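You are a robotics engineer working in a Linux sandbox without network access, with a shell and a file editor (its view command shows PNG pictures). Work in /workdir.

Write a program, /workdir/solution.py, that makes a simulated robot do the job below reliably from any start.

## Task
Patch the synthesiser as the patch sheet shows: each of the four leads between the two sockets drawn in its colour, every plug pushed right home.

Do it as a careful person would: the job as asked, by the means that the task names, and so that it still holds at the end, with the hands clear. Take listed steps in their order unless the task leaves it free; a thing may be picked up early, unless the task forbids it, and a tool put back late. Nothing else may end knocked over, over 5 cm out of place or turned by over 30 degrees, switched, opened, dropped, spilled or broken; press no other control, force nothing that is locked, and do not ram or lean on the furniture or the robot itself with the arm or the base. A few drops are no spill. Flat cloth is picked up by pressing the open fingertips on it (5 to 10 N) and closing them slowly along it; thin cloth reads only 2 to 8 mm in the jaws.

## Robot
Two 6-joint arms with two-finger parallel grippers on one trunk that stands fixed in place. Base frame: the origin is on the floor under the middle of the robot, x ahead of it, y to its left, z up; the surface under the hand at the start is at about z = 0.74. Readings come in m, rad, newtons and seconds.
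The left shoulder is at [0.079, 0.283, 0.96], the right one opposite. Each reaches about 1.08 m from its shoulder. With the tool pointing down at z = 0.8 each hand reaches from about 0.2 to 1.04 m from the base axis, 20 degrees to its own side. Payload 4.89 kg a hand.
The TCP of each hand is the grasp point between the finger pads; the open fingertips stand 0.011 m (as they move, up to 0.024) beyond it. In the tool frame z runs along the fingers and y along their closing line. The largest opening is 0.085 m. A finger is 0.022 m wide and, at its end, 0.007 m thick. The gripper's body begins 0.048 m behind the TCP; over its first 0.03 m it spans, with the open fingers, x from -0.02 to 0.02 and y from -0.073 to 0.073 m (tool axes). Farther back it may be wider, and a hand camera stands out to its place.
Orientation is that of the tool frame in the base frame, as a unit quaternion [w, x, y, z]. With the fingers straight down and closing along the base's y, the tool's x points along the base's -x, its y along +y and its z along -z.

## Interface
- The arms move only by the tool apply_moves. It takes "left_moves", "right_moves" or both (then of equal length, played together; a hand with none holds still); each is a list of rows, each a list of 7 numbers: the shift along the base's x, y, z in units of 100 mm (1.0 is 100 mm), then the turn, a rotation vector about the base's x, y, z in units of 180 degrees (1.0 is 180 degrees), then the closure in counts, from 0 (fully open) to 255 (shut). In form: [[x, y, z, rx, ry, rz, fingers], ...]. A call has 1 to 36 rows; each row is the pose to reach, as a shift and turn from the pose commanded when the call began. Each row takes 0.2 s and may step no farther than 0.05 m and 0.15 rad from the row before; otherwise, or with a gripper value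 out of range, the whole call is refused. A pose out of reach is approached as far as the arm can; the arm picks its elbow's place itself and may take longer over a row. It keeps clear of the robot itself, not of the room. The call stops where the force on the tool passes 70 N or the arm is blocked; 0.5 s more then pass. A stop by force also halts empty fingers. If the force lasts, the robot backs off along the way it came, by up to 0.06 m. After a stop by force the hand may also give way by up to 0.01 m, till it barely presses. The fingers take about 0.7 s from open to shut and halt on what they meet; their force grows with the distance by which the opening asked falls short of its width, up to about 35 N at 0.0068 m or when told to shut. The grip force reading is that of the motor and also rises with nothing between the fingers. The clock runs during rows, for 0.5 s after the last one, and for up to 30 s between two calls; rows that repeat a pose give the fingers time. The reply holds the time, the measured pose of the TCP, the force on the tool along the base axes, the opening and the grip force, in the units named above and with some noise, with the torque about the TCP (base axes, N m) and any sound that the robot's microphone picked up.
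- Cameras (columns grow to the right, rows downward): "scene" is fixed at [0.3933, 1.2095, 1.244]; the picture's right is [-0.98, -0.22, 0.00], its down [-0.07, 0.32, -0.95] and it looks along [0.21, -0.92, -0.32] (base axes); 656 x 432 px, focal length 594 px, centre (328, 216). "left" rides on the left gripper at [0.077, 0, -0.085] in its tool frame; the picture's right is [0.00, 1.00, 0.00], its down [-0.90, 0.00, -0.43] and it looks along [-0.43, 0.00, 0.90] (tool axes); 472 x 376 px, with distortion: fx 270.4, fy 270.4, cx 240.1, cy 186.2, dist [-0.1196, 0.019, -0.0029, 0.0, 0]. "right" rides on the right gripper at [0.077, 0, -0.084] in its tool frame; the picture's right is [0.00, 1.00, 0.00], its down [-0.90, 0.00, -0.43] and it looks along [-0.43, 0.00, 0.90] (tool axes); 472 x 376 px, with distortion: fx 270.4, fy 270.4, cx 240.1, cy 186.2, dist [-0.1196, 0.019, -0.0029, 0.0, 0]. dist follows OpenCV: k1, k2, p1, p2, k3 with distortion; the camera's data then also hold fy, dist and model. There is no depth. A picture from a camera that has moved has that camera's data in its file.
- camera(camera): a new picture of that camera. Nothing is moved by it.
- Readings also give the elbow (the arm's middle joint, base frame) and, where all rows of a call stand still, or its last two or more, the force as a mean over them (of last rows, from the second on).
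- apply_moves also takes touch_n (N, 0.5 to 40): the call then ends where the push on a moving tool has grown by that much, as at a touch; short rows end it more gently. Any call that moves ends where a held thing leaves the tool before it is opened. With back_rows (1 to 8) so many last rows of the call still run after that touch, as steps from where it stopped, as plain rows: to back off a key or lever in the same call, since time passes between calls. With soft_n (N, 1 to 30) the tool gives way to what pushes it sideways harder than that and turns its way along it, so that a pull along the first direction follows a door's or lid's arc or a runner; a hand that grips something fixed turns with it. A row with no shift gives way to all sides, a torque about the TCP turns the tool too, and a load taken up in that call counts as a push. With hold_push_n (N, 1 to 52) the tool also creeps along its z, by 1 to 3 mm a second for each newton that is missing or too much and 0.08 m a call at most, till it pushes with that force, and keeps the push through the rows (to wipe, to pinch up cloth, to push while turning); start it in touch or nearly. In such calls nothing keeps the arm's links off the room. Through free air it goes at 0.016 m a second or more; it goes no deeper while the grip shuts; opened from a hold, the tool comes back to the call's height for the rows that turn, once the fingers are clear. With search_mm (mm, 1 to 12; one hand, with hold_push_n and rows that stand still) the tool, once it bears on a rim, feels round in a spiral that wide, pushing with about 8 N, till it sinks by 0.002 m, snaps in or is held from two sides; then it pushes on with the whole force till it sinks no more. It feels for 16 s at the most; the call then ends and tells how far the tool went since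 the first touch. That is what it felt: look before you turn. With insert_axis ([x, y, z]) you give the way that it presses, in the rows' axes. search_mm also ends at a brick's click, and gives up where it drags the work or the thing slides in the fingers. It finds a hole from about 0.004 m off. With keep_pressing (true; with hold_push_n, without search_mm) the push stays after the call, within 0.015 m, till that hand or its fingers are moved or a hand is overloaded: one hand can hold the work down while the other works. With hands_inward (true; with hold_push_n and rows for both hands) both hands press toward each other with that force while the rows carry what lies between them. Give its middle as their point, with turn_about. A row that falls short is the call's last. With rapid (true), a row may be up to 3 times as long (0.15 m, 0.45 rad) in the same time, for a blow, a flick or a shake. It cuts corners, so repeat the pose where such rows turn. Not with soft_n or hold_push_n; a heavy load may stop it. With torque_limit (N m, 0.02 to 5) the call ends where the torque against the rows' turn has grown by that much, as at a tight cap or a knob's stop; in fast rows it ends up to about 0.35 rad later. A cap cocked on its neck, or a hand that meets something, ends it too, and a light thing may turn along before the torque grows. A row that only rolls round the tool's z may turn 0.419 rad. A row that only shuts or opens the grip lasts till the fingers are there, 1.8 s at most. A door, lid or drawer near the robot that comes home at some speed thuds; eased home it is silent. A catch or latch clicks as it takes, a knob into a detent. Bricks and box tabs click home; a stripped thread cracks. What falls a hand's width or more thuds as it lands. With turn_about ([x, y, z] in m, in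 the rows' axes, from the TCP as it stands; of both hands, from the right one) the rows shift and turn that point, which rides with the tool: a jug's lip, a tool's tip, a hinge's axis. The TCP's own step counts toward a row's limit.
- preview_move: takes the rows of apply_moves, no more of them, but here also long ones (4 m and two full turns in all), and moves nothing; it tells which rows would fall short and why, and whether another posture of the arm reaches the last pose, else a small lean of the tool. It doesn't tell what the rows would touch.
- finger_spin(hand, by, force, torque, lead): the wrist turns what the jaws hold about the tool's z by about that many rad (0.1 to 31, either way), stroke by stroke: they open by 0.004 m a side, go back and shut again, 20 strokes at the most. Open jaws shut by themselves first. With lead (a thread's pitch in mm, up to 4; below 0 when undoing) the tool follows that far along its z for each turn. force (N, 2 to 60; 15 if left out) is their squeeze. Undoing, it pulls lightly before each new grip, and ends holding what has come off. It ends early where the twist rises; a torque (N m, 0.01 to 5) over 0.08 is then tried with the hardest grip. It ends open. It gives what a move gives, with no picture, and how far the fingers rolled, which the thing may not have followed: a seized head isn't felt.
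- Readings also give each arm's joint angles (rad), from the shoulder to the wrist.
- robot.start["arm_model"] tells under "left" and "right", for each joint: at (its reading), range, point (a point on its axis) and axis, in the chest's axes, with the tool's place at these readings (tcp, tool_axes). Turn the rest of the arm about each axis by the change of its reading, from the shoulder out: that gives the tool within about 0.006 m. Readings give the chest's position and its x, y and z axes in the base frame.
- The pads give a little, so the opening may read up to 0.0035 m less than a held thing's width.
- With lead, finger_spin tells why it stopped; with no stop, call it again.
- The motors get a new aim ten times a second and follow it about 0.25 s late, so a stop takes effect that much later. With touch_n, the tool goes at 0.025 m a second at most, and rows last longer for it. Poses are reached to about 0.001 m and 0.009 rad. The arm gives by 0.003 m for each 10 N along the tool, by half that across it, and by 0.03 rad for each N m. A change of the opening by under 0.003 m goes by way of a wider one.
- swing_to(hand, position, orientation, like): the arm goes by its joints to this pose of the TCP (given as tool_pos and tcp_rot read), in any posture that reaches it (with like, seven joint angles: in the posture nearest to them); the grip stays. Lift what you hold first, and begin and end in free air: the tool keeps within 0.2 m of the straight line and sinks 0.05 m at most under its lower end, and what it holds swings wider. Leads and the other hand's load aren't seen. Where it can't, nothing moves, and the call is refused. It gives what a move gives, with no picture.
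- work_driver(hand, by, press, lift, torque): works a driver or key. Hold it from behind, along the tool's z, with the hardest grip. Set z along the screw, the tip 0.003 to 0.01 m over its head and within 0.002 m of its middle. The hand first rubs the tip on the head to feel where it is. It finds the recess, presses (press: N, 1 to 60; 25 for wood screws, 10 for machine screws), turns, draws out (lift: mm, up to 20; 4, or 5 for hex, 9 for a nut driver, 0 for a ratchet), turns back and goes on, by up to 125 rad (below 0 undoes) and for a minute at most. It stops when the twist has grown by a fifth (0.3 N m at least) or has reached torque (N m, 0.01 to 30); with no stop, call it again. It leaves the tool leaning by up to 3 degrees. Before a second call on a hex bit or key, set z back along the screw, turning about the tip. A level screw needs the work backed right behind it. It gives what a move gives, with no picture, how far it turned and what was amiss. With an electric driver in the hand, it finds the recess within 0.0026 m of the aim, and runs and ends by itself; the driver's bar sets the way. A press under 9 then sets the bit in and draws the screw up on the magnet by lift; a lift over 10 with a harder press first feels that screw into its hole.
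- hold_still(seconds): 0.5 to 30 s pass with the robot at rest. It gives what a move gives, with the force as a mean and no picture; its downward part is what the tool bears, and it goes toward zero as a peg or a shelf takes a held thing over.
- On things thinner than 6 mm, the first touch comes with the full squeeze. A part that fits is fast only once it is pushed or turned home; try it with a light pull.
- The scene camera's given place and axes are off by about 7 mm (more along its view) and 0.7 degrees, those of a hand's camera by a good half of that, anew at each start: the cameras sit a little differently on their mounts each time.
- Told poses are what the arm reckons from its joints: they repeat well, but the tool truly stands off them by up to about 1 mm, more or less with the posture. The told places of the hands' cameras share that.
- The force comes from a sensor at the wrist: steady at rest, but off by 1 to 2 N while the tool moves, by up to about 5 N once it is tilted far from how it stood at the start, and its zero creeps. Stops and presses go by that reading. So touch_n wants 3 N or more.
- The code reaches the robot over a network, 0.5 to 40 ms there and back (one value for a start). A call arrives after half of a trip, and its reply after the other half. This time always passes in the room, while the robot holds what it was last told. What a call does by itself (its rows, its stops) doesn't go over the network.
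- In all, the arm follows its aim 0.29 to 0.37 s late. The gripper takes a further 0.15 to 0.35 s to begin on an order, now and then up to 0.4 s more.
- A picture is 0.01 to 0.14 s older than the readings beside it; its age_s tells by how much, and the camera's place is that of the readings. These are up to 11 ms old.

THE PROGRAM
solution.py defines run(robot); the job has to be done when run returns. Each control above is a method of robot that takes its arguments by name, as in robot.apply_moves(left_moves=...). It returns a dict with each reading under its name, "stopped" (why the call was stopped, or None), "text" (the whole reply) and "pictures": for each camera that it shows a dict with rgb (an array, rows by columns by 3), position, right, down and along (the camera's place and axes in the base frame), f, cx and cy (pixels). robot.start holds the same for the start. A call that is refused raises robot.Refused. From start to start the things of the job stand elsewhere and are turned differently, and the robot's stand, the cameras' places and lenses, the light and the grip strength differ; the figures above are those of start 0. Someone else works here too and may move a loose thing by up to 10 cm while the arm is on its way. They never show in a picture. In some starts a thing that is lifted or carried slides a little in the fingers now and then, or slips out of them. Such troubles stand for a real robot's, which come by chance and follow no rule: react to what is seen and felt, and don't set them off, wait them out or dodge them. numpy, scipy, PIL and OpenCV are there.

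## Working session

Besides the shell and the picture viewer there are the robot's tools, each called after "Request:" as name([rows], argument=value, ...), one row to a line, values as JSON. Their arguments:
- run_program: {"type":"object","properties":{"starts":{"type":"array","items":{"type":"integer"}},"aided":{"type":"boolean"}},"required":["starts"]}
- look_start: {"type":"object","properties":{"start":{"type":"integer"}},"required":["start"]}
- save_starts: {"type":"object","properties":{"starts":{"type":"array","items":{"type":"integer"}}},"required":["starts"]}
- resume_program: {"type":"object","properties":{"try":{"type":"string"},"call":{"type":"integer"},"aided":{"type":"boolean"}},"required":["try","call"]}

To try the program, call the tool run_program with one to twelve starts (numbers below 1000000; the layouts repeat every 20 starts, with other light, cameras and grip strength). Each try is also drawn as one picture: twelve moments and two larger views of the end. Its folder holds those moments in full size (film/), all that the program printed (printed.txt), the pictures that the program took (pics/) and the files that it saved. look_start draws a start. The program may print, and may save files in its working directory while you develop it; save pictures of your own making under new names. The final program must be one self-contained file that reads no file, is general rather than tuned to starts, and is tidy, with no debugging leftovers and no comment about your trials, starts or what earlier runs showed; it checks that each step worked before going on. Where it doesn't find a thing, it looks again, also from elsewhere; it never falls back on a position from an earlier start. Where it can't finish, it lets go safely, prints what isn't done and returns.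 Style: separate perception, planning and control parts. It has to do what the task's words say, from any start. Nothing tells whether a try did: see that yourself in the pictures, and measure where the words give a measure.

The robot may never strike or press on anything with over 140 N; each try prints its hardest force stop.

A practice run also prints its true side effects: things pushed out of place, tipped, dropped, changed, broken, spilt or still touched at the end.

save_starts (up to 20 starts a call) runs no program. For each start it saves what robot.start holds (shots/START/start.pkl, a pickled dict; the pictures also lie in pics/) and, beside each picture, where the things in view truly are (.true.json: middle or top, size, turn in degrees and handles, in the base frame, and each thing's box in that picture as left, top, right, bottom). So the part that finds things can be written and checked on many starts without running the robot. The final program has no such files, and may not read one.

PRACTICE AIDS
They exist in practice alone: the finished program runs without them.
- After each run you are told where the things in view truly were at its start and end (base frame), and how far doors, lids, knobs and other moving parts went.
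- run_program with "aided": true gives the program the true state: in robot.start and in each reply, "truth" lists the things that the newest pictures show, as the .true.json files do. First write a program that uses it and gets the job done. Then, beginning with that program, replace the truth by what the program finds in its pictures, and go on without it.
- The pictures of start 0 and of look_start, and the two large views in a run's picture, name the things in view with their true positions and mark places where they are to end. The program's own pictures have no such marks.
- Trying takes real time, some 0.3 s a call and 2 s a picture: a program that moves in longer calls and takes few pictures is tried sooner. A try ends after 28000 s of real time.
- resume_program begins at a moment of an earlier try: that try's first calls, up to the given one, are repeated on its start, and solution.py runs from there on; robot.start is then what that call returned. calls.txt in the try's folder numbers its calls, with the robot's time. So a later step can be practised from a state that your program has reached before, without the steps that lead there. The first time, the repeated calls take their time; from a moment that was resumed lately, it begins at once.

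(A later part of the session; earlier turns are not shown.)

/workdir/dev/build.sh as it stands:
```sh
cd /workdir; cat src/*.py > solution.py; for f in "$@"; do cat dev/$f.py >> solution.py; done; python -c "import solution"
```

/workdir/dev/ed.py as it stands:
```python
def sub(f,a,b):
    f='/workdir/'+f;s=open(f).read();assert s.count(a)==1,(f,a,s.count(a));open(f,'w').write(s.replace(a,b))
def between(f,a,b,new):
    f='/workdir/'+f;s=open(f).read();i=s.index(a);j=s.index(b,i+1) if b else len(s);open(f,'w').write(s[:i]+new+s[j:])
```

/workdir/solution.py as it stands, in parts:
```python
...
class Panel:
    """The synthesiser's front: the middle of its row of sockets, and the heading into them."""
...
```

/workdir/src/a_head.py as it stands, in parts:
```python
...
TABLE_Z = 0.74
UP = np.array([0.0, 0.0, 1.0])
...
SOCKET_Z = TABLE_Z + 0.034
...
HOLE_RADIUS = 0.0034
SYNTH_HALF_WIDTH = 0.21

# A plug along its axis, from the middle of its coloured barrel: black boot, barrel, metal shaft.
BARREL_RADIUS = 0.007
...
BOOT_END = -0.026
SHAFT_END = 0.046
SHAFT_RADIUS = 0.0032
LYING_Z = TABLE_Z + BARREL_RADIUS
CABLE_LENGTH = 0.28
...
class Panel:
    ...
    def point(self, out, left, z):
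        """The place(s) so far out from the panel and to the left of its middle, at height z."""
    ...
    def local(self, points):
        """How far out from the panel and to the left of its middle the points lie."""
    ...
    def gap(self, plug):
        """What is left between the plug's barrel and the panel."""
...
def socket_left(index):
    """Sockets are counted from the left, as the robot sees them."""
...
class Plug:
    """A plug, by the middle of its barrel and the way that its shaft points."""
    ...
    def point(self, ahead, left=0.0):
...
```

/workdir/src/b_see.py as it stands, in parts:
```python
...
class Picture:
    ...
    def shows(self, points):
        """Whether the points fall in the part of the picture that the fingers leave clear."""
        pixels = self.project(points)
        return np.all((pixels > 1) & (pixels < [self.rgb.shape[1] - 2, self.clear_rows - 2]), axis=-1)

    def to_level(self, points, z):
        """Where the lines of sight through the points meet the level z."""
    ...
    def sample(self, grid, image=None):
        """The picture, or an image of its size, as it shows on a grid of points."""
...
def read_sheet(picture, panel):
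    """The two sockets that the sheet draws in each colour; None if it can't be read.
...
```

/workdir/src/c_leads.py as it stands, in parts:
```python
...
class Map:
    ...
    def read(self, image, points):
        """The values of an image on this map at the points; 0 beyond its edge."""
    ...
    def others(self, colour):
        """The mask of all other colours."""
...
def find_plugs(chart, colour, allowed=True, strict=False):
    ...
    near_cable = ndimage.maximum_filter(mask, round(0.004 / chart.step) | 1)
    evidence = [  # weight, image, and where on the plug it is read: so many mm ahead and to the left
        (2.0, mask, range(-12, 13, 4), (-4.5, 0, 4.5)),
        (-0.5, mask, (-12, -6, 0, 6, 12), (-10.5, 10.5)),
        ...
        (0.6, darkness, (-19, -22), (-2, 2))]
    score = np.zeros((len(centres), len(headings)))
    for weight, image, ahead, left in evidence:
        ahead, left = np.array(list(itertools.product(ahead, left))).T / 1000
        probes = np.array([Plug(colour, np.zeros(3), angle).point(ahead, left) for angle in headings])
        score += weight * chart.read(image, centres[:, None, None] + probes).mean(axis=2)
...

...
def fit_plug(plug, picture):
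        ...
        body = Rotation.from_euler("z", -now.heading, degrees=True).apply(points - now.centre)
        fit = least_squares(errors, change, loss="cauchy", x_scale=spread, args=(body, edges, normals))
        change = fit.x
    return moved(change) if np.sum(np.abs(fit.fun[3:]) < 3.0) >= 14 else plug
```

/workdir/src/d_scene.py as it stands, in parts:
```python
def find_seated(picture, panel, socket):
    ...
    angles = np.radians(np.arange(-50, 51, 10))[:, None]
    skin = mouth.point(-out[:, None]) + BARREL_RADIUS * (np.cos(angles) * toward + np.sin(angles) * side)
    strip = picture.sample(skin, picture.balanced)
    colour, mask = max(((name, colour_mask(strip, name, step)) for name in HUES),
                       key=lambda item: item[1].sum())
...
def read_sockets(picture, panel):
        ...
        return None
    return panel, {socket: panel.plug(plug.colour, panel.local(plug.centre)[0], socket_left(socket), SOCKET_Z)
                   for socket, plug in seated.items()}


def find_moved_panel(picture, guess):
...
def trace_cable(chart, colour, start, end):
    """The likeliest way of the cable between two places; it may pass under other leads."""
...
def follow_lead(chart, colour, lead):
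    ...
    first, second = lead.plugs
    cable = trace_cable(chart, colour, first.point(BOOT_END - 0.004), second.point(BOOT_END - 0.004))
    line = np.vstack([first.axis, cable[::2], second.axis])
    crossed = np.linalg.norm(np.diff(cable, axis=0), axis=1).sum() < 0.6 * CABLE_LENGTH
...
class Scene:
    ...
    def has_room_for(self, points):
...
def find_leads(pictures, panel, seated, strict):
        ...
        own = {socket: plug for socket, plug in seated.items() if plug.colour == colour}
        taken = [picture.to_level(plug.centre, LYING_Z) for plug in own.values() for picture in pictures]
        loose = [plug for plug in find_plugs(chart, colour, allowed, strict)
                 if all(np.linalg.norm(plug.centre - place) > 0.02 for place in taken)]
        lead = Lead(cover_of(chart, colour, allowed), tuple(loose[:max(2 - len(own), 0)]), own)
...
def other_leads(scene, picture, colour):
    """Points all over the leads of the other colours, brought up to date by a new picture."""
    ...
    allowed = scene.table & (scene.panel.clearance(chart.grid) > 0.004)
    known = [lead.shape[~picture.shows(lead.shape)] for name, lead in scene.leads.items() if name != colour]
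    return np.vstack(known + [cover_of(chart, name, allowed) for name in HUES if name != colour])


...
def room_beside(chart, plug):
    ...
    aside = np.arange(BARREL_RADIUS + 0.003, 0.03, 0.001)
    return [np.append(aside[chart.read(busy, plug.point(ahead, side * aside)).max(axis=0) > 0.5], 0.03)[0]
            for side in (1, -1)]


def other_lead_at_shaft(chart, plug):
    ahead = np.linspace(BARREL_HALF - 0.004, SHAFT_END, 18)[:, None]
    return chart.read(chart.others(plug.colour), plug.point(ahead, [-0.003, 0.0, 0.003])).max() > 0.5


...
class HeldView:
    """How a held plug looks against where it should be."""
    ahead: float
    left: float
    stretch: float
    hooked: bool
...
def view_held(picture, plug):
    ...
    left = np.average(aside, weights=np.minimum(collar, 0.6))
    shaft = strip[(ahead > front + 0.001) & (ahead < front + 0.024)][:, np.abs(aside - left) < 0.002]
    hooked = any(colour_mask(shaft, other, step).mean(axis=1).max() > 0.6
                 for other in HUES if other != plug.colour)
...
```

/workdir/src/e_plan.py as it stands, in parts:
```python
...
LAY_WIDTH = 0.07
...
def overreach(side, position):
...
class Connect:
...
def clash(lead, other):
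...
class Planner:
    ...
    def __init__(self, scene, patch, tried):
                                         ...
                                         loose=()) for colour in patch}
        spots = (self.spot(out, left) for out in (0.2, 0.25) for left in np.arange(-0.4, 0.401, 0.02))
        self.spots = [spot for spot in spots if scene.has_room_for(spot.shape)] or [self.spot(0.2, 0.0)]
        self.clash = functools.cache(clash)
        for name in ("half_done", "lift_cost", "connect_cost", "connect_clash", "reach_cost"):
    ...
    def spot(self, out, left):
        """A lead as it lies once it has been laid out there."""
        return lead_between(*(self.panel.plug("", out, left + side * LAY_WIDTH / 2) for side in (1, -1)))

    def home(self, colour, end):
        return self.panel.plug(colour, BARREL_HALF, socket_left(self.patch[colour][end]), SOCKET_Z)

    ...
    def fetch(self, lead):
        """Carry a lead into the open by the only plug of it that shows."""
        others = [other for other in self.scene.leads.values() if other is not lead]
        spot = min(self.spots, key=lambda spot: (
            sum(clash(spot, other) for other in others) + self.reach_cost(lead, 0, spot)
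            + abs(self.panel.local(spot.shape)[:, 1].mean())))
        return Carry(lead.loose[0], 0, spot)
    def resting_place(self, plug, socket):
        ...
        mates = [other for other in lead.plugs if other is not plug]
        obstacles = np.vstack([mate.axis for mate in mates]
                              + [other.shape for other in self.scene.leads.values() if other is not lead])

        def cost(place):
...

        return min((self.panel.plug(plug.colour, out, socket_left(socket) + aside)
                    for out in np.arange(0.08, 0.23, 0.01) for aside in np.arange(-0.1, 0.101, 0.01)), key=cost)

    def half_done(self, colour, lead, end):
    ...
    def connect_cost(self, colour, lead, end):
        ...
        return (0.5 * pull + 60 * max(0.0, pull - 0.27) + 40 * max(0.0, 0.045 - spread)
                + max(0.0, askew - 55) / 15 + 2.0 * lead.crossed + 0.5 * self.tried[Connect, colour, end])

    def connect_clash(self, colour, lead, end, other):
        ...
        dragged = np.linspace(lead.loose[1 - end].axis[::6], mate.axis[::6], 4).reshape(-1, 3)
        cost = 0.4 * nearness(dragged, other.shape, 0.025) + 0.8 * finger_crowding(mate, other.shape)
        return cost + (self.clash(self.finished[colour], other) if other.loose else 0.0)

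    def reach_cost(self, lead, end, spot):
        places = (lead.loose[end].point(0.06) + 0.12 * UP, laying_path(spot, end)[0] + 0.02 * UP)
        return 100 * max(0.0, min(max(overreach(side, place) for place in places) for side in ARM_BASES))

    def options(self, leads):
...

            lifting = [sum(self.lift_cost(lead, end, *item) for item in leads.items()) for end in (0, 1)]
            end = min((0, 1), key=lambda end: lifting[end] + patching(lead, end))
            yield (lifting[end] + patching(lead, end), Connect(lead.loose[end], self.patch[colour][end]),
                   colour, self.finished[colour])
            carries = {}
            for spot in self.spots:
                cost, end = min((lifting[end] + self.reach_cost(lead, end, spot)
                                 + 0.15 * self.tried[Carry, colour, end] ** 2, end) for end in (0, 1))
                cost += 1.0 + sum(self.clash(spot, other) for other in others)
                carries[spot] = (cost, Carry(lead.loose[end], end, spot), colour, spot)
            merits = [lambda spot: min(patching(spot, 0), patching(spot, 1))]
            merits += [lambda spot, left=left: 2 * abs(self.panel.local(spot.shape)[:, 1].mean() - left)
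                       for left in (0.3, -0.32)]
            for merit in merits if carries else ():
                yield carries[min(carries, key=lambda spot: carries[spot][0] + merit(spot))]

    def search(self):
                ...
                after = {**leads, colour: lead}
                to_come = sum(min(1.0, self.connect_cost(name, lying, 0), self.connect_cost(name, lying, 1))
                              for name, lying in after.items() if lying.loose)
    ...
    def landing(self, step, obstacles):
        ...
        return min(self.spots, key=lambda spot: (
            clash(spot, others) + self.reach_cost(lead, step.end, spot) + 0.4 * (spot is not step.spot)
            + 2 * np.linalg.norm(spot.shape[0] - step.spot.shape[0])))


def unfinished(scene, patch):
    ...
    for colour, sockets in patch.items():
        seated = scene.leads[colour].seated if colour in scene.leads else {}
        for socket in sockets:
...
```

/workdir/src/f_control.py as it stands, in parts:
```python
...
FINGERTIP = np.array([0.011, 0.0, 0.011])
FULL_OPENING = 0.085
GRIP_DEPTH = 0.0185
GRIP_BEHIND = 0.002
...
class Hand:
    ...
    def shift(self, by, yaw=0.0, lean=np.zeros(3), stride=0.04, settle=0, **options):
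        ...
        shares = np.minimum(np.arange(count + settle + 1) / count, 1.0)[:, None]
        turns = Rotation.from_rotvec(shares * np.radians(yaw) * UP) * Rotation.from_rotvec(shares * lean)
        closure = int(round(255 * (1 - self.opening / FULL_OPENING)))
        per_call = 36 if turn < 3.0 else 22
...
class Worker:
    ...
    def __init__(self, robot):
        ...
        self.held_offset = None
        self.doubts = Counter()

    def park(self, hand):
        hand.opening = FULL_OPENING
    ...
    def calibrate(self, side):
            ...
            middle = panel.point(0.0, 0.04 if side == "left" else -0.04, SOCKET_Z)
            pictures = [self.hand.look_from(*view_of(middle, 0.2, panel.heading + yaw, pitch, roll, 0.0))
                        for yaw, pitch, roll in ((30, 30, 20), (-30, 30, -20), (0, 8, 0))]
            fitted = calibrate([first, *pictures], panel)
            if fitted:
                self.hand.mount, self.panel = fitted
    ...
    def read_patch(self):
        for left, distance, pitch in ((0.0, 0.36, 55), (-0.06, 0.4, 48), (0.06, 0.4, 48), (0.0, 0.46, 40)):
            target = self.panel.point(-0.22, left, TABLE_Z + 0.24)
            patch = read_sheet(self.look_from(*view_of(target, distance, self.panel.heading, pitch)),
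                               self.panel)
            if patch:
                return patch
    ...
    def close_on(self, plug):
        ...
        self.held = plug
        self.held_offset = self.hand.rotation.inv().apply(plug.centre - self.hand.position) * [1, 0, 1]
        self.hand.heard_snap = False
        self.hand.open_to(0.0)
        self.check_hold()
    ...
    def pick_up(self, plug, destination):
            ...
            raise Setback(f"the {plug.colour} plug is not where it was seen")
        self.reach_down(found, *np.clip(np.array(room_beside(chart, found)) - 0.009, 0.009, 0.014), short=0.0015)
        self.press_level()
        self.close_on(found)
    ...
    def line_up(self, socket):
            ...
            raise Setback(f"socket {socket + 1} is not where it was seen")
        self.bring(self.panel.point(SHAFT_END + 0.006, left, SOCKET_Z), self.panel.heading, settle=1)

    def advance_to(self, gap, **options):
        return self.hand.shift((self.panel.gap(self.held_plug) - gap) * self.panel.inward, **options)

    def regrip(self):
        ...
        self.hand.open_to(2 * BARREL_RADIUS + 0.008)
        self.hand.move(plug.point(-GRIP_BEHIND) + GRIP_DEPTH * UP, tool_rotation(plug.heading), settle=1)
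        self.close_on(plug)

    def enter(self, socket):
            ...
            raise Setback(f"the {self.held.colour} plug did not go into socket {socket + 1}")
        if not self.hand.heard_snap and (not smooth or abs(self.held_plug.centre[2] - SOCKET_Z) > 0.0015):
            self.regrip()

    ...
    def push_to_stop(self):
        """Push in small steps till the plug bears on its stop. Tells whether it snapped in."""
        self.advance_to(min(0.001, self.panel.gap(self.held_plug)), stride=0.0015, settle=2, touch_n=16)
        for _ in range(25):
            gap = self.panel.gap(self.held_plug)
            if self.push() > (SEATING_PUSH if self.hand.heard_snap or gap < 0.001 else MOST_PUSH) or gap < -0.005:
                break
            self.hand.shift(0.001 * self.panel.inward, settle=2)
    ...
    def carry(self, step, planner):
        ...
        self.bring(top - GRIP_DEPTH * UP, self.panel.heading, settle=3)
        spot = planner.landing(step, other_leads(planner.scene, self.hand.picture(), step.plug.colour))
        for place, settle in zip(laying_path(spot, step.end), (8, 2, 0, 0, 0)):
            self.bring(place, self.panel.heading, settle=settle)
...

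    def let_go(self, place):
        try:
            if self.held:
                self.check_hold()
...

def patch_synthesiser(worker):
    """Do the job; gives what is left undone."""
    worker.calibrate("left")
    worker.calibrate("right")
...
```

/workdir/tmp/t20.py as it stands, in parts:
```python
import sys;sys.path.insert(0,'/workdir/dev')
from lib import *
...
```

```bash
cd /workdir && cp -r src dev/src_v2 && cat > tmp/e.py <<'E'
import sys;sys.path.insert(0,'/workdir/dev')
from ed import *
sub('src/a_head.py','SHAFT_RADIUS = 0.0032\n','')
f='src/b_see.py'
sub(f,'''        return np.all((pixels > 1) & (pixels < [self.rgb.shape[1] - 2, self.clear_rows - 2]), axis=-1)
''','''        limits = [self.rgb.shape[1] - 2, self.clear_rows - 2]
        return np.all((pixels > 1) & (pixels < limits), axis=-1)
''')
f='src/c_leads.py'
sub(f,'''    evidence = [  # weight, image, and where on the plug it is read: so many mm ahead and to the left
''','''    evidence = [  # weight, image, and where on the plug it is read: mm ahead, mm to the left
''')
sub(f,'''    score = np.zeros((len(centres), len(headings)))
''','''    patterns = [Plug(colour, np.zeros(3), heading) for heading in headings]
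    score = np.zeros((len(centres), len(headings)))
''')
sub(f,'''np.array([Plug(colour, np.zeros(3), angle).point(ahead, left) for angle in headings])''','''np.array([pattern.point(ahead, left) for pattern in patterns])''')
sub(f,'''x_scale=spread, args=(body, edges, normals))''','''x_scale=spread,
                            args=(body, edges, normals))''')
f='src/d_scene.py'
sub(f,'''    skin = mouth.point(-out[:, None]) + BARREL_RADIUS * (np.cos(angles) * toward + np.sin(angles) * side)
    strip = picture.sample(skin, picture.balanced)
''','''    arc = BARREL_RADIUS * (np.cos(angles) * toward + np.sin(angles) * side)
    strip = picture.sample(mouth.point(-out[:, None]) + arc, picture.balanced)
''')
sub(f,'''    return panel, {socket: panel.plug(plug.colour, panel.local(plug.centre)[0], socket_left(socket), SOCKET_Z)
                   for socket, plug in seated.items()}
''','''    return panel, {
        socket: panel.plug(plug.colour, panel.local(plug.centre)[0], socket_left(socket), SOCKET_Z)
        for socket, plug in seated.items()}
''')
sub(f,'''    cable = trace_cable(chart, colour, first.point(BOOT_END - 0.004), second.point(BOOT_END - 0.004))
''','''    cable = trace_cable(chart, colour, *(plug.point(BOOT_END - 0.004) for plug in lead.plugs))
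''')
sub(f,'''        taken = [picture.to_level(plug.centre, LYING_Z) for plug in own.values() for picture in pictures]
''','''        taken = [picture.to_level(plug.centre, LYING_Z)
                 for plug in own.values() for picture in pictures]
''')
sub(f,'''    known = [lead.shape[~picture.shows(lead.shape)] for name, lead in scene.leads.items() if name != colour]
''','''    known = [lead.shape[~picture.shows(lead.shape)]
             for name, lead in scene.leads.items() if name != colour]
''')
sub(f,'''    return [np.append(aside[chart.read(busy, plug.point(ahead, side * aside)).max(axis=0) > 0.5], 0.03)[0]
            for side in (1, -1)]
''','''    taken = [chart.read(busy, plug.point(ahead, side * aside)).max(axis=0) for side in (1, -1)]
    return np.array([aside[share > 0.5].min(initial=0.03) for share in taken])
''')
sub(f,'''    return chart.read(chart.others(plug.colour), plug.point(ahead, [-0.003, 0.0, 0.003])).max() > 0.5
''','''    shaft = plug.point(ahead, [-0.003, 0.0, 0.003])
    return chart.read(chart.others(plug.colour), shaft).max() > 0.5
''')
sub(f,'''    shaft = strip[(ahead > front + 0.001) & (ahead < front + 0.024)][:, np.abs(aside - left) < 0.002]
''','''    shaft = strip[np.abs(ahead - front - 0.0125) < 0.0114][:, np.abs(aside - left) < 0.002]
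''')
sub(f,'''    """How a held plug looks against where it should be."""
''','''    """How a held plug looks against where it should be.

    stretch, by which it looks too long, tells of a tilt; hooked, of a cable on its shaft."""
''')
f='src/e_plan.py'
sub(f,'''        spots = (self.spot(out, left) for out in (0.2, 0.25) for left in np.arange(-0.4, 0.401, 0.02))
        self.spots = [spot for spot in spots if scene.has_room_for(spot.shape)] or [self.spot(0.2, 0.0)]
''','''        spots = (self.spot(out, left) for out in (0.2, 0.25) for left in np.linspace(-0.4, 0.4, 41))
        self.spots = ([spot for spot in spots if scene.has_room_for(spot.shape)]
                      or [self.spot(0.2, 0.0)])
''')
sub(f,'''        return lead_between(*(self.panel.plug("", out, left + side * LAY_WIDTH / 2) for side in (1, -1)))
''','''        return lead_between(self.panel.plug("", out, left + LAY_WIDTH / 2),
                            self.panel.plug("", out, left - LAY_WIDTH / 2))
''')
sub(f,'''        obstacles = np.vstack([mate.axis for mate in mates]
                              + [other.shape for other in self.scene.leads.values() if other is not lead])
''','''        others = [other for other in self.scene.leads.values() if other is not lead]
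        obstacles = np.vstack([mate.axis for mate in mates] + [other.shape for other in others])
''')
sub(f,'''        return min((self.panel.plug(plug.colour, out, socket_left(socket) + aside)
                    for out in np.arange(0.08, 0.23, 0.01) for aside in np.arange(-0.1, 0.101, 0.01)), key=cost)
''','''        places = (self.panel.plug(plug.colour, out, socket_left(socket) + aside)
                  for out in np.linspace(0.08, 0.23, 16) for aside in np.linspace(-0.1, 0.1, 21))
        return min(places, key=cost)
''')
sub(f,'''+ 2.0 * lead.crossed + 0.5 * self.tried[Connect, colour, end])''','''+ 2.0 * lead.crossed
                + 0.5 * self.tried[Connect, colour, end])''')
sub(f,'''        cost = 0.4 * nearness(dragged, other.shape, 0.025) + 0.8 * finger_crowding(mate, other.shape)
        return cost + (self.clash(self.finished[colour], other) if other.loose else 0.0)
''','''        return (0.4 * nearness(dragged, other.shape, 0.025)
                + 0.8 * finger_crowding(mate, other.shape)
                + (self.clash(self.finished[colour], other) if other.loose else 0.0))
''')
sub(f,'''        return 100 * max(0.0, min(max(overreach(side, place) for place in places) for side in ARM_BASES))
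''','''        beyond = min(max(overreach(side, place) for place in places) for side in ARM_BASES)
        return 100 * max(0.0, beyond)
''')
sub(f,'''for item in leads.items()) for end in (0, 1)]
''','''for item in leads.items())
                       for end in (0, 1)]
''')
sub(f,'''            yield (lifting[end] + patching(lead, end), Connect(lead.loose[end], self.patch[colour][end]),
                   colour, self.finished[colour])
''','''            step = Connect(lead.loose[end], self.patch[colour][end])
            yield lifting[end] + patching(lead, end), step, colour, self.finished[colour]
''')
sub(f,'''** 2, end) for end in (0, 1))''','''** 2, end)
                                for end in (0, 1))''')
sub(f,'''            merits += [lambda spot, left=left: 2 * abs(self.panel.local(spot.shape)[:, 1].mean() - left)
                       for left in (0.3, -0.32)]
            for merit in merits if carries else ():
''','''            for merit in merits:
''')
sub(f,'''            merits = [lambda spot: min(patching(spot, 0), patching(spot, 1))]
''','''            merits = (lambda spot: min(patching(spot, 0), patching(spot, 1)),
                      lambda spot: 2 * abs(self.left_of_middle(spot) - 0.3),
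                      lambda spot: 2 * abs(self.left_of_middle(spot) + 0.32))
''')
sub(f,'''            + abs(self.panel.local(spot.shape)[:, 1].mean())))''','''            + abs(self.left_of_middle(spot))))''')
sub(f,'''    def home(self, colour, end):
''','''    def left_of_middle(self, lead):
        return self.panel.local(lead.shape)[:, 1].mean()

    def home(self, colour, end):
''')
sub(f,'''sum(min(1.0, self.connect_cost(name, lying, 0), self.connect_cost(name, lying, 1))''','''sum(min(1.0, *(self.connect_cost(name, lying, end) for end in (0, 1)))''')
sub(f,'''            clash(spot, others) + self.reach_cost(lead, step.end, spot) + 0.4 * (spot is not step.spot)
            + 2 * np.linalg.norm(spot.shape[0] - step.spot.shape[0])))
''','''            clash(spot, others) + self.reach_cost(lead, step.end, spot)
            + 0.4 * (spot is not step.spot)
            + 2 * np.linalg.norm(spot.shape[0] - step.spot.shape[0])))
''')
sub(f,'scene.leads[colour].seated if colour in scene.leads else {}','scene.leads[colour].seated')
f='src/f_control.py'
sub(f,'''        turns = Rotation.from_rotvec(shares * np.radians(yaw) * UP) * Rotation.from_rotvec(shares * lean)
''','''        turns = (Rotation.from_rotvec(shares * np.radians(yaw) * UP)
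                 * Rotation.from_rotvec(shares * lean))
''')
sub(f,'''            pictures = [self.hand.look_from(*view_of(middle, 0.2, panel.heading + yaw, pitch, roll, 0.0))
                        for yaw, pitch, roll in ((30, 30, 20), (-30, 30, -20), (0, 8, 0))]
            fitted = calibrate([first, *pictures], panel)
''','''            views = [view_of(middle, 0.2, panel.heading + yaw, pitch, roll, 0.0)
                     for yaw, pitch, roll in ((30, 30, 20), (-30, 30, -20), (0, 8, 0))]
            fitted = calibrate([first] + [self.hand.look_from(*view) for view in views], panel)
''')
sub(f,'''        for left, distance, pitch in ((0.0, 0.36, 55), (-0.06, 0.4, 48), (0.06, 0.4, 48), (0.0, 0.46, 40)):
            target = self.panel.point(-0.22, left, TABLE_Z + 0.24)
            patch = read_sheet(self.look_from(*view_of(target, distance, self.panel.heading, pitch)),
                               self.panel)
''','''        """The sockets that the sheet asks for, by colour."""
        views = ((0.0, 0.36, 55), (-0.06, 0.4, 48), (0.06, 0.4, 48), (0.0, 0.46, 40))
        for left, distance, pitch in views:
            target = self.panel.point(-SHEET_BEHIND, left, TABLE_Z + 0.24)
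            picture = self.look_from(*view_of(target, distance, self.panel.heading, pitch))
            patch = read_sheet(picture, self.panel)
''')
sub('src/b_see.py','panel.point(-0.22, left','panel.point(-SHEET_BEHIND, left')
sub('src/a_head.py','SYNTH_HALF_WIDTH = 0.21\n','SYNTH_HALF_WIDTH = 0.21\nSHEET_BEHIND = 0.22\n')
sub(f,'''        self.held_offset = self.hand.rotation.inv().apply(plug.centre - self.hand.position) * [1, 0, 1]
''','''        offset = self.hand.rotation.inv().apply(plug.centre - self.hand.position)
        self.held_offset = offset * [1, 0, 1]
''')
sub(f,'''        self.reach_down(found, *np.clip(np.array(room_beside(chart, found)) - 0.009, 0.009, 0.014), short=0.0015)
''','''        left, right = np.clip(room_beside(chart, found) - 0.009, 0.009, 0.014)
        self.reach_down(found, left, right, short=0.0015)
''')
sub(f,'''        self.bring(self.panel.point(SHAFT_END + 0.006, left, SOCKET_Z), self.panel.heading, settle=1)
''','''        front = self.panel.point(SHAFT_END + 0.006, left, SOCKET_Z)
        self.bring(front, self.panel.heading, settle=1)
''')
sub(f,'''        return self.hand.shift((self.panel.gap(self.held_plug) - gap) * self.panel.inward, **options)
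''','''        way = self.panel.gap(self.held_plug) - gap
        return self.hand.shift(way * self.panel.inward, **options)
''')
sub(f,'''        self.hand.move(plug.point(-GRIP_BEHIND) + GRIP_DEPTH * UP, tool_rotation(plug.heading), settle=1)
''','''        place = plug.point(-GRIP_BEHIND) + GRIP_DEPTH * UP
        self.hand.move(place, tool_rotation(plug.heading), settle=1)
''')
sub(f,'''        if not self.hand.heard_snap and (not smooth or abs(self.held_plug.centre[2] - SOCKET_Z) > 0.0015):
''','''        askew = not smooth or abs(self.held_plug.centre[2] - SOCKET_Z) > 0.0015
        if askew and not self.hand.heard_snap:
''')
sub(f,'''        self.advance_to(min(0.001, self.panel.gap(self.held_plug)), stride=0.0015, settle=2, touch_n=16)
''','''        gap = self.panel.gap(self.held_plug)
        self.advance_to(min(0.001, gap), stride=0.0015, settle=2, touch_n=16)
''')
sub(f,'''            if self.push() > (SEATING_PUSH if self.hand.heard_snap or gap < 0.001 else MOST_PUSH) or gap < -0.005:
''','''            enough = SEATING_PUSH if self.hand.heard_snap or gap < 0.001 else MOST_PUSH
            if self.push() > enough or gap < -0.005:
''')
sub(f,'''        spot = planner.landing(step, other_leads(planner.scene, self.hand.picture(), step.plug.colour))
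''','''        obstacles = other_leads(planner.scene, self.hand.picture(), step.plug.colour)
        spot = planner.landing(step, obstacles)
''')
sub(f,'''        self.doubts = Counter()
''','''        self.doubts = Counter()
        self.undone = ["no lead is patched"]
''')
sub(f,'''    def let_go(self, place):
''','''    def let_go(self, place):
        """Lay a held plug down at the place; if that fails, just open the fingers."""
''')
between(f,'''

def patch_synthesiser''','','''
    def work(self):
        """Do the job, looking over the table after each step."""
        for side in self.hands:
            self.calibrate(side)
        patch = self.read_patch()
        tried = Counter()
        while True:
            scene = self.survey()
            self.undone = unfinished(scene, patch)
            planner = Planner(scene, patch, tried)
            step = planner.next_step()
            if step is None or sum(tried.values()) >= MOST_STEPS:
                return
            tried[planner.kind_of(step)] += 1
            self.do(step, planner)


def run(robot):
    worker = Worker(robot)
    try:
        worker.work()
    except Exception as trouble:
        print(f"Giving up: {trouble}.")
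        if worker.held:
            worker.let_go(worker.held)
    worker.park(worker.hand)
    if worker.undone:
        print(f"Not done: {'; '.join(worker.undone)}.")
    else:
        print("All four leads are patched and pushed home.")
''')
E
python tmp/e.py && sh dev/build.sh && awk 'length>100{print FILENAME":"FNR": "$0}' src/*.py; wc -l solution.py; tail -50 solution.py; grep -n "Panel(0.76" solution.py
```

```text
1483 solution.py
                self.pick_up(step.plug, self.panel.socket(step.socket))
                self.line_up(step.socket)
                self.enter(step.socket)
                self.push_home()
        except Setback as setback:
            print(f"Trying again: {setback}.")
            self.let_go(planner.resting_place(step.plug, step.socket) if isinstance(step, Connect)
                        else step.plug)

    def let_go(self, place):
        """Lay a held plug down at the place; if that fails, just open the fingers."""
        try:
            if self.held:
                self.check_hold()
                self.set_down(place)
                return
        except Setback:
            pass
        self.release()

    def work(self):
        """Do the job, looking over the table after each step."""
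        for side in self.hands:
            self.calibrate(side)
        patch = self.read_patch()
        tried = Counter()
        while True:
            scene = self.survey()
            self.undone = unfinished(scene, patch)
            planner = Planner(scene, patch, tried)
            step = planner.next_step()
            if step is None or sum(tried.values()) >= MOST_STEPS:
                return
            tried[planner.kind_of(step)] += 1
            self.do(step, planner)


def run(robot):
    worker = Worker(robot)
    try:
        worker.work()
    except Exception as trouble:
        print(f"Giving up: {trouble}.")
        if worker.held:
            worker.let_go(worker.held)
    worker.park(worker.hand)
    if worker.undone:
        print(f"Not done: {'; '.join(worker.undone)}.")
    else:
        print("All four leads are patched and pushed home.")
1143:        self.panel = Panel(0.76, 0.0, 0.0)
```

```bash
cd /workdir && cat > tmp/e.py <<'E'
import sys;sys.path.insert(0,'/workdir/dev')
from ed import *
f='src/f_control.py'
sub(f,'self.panel = Panel(0.76, 0.0, 0.0)','self.panel = Panel(FIRST_LOOK_AHEAD, 0.0, 0.0)')
sub(f,'FULL_OPENING = 0.085\n','FIRST_LOOK_AHEAD = 0.76\nFULL_OPENING = 0.085\n')
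E
python tmp/e.py && sh dev/build.sh && md5sum solution.py && cp solution.py dev/final_v1.py
```

```text
affdac4b805c524bc16662ef0a380c67  solution.py
```

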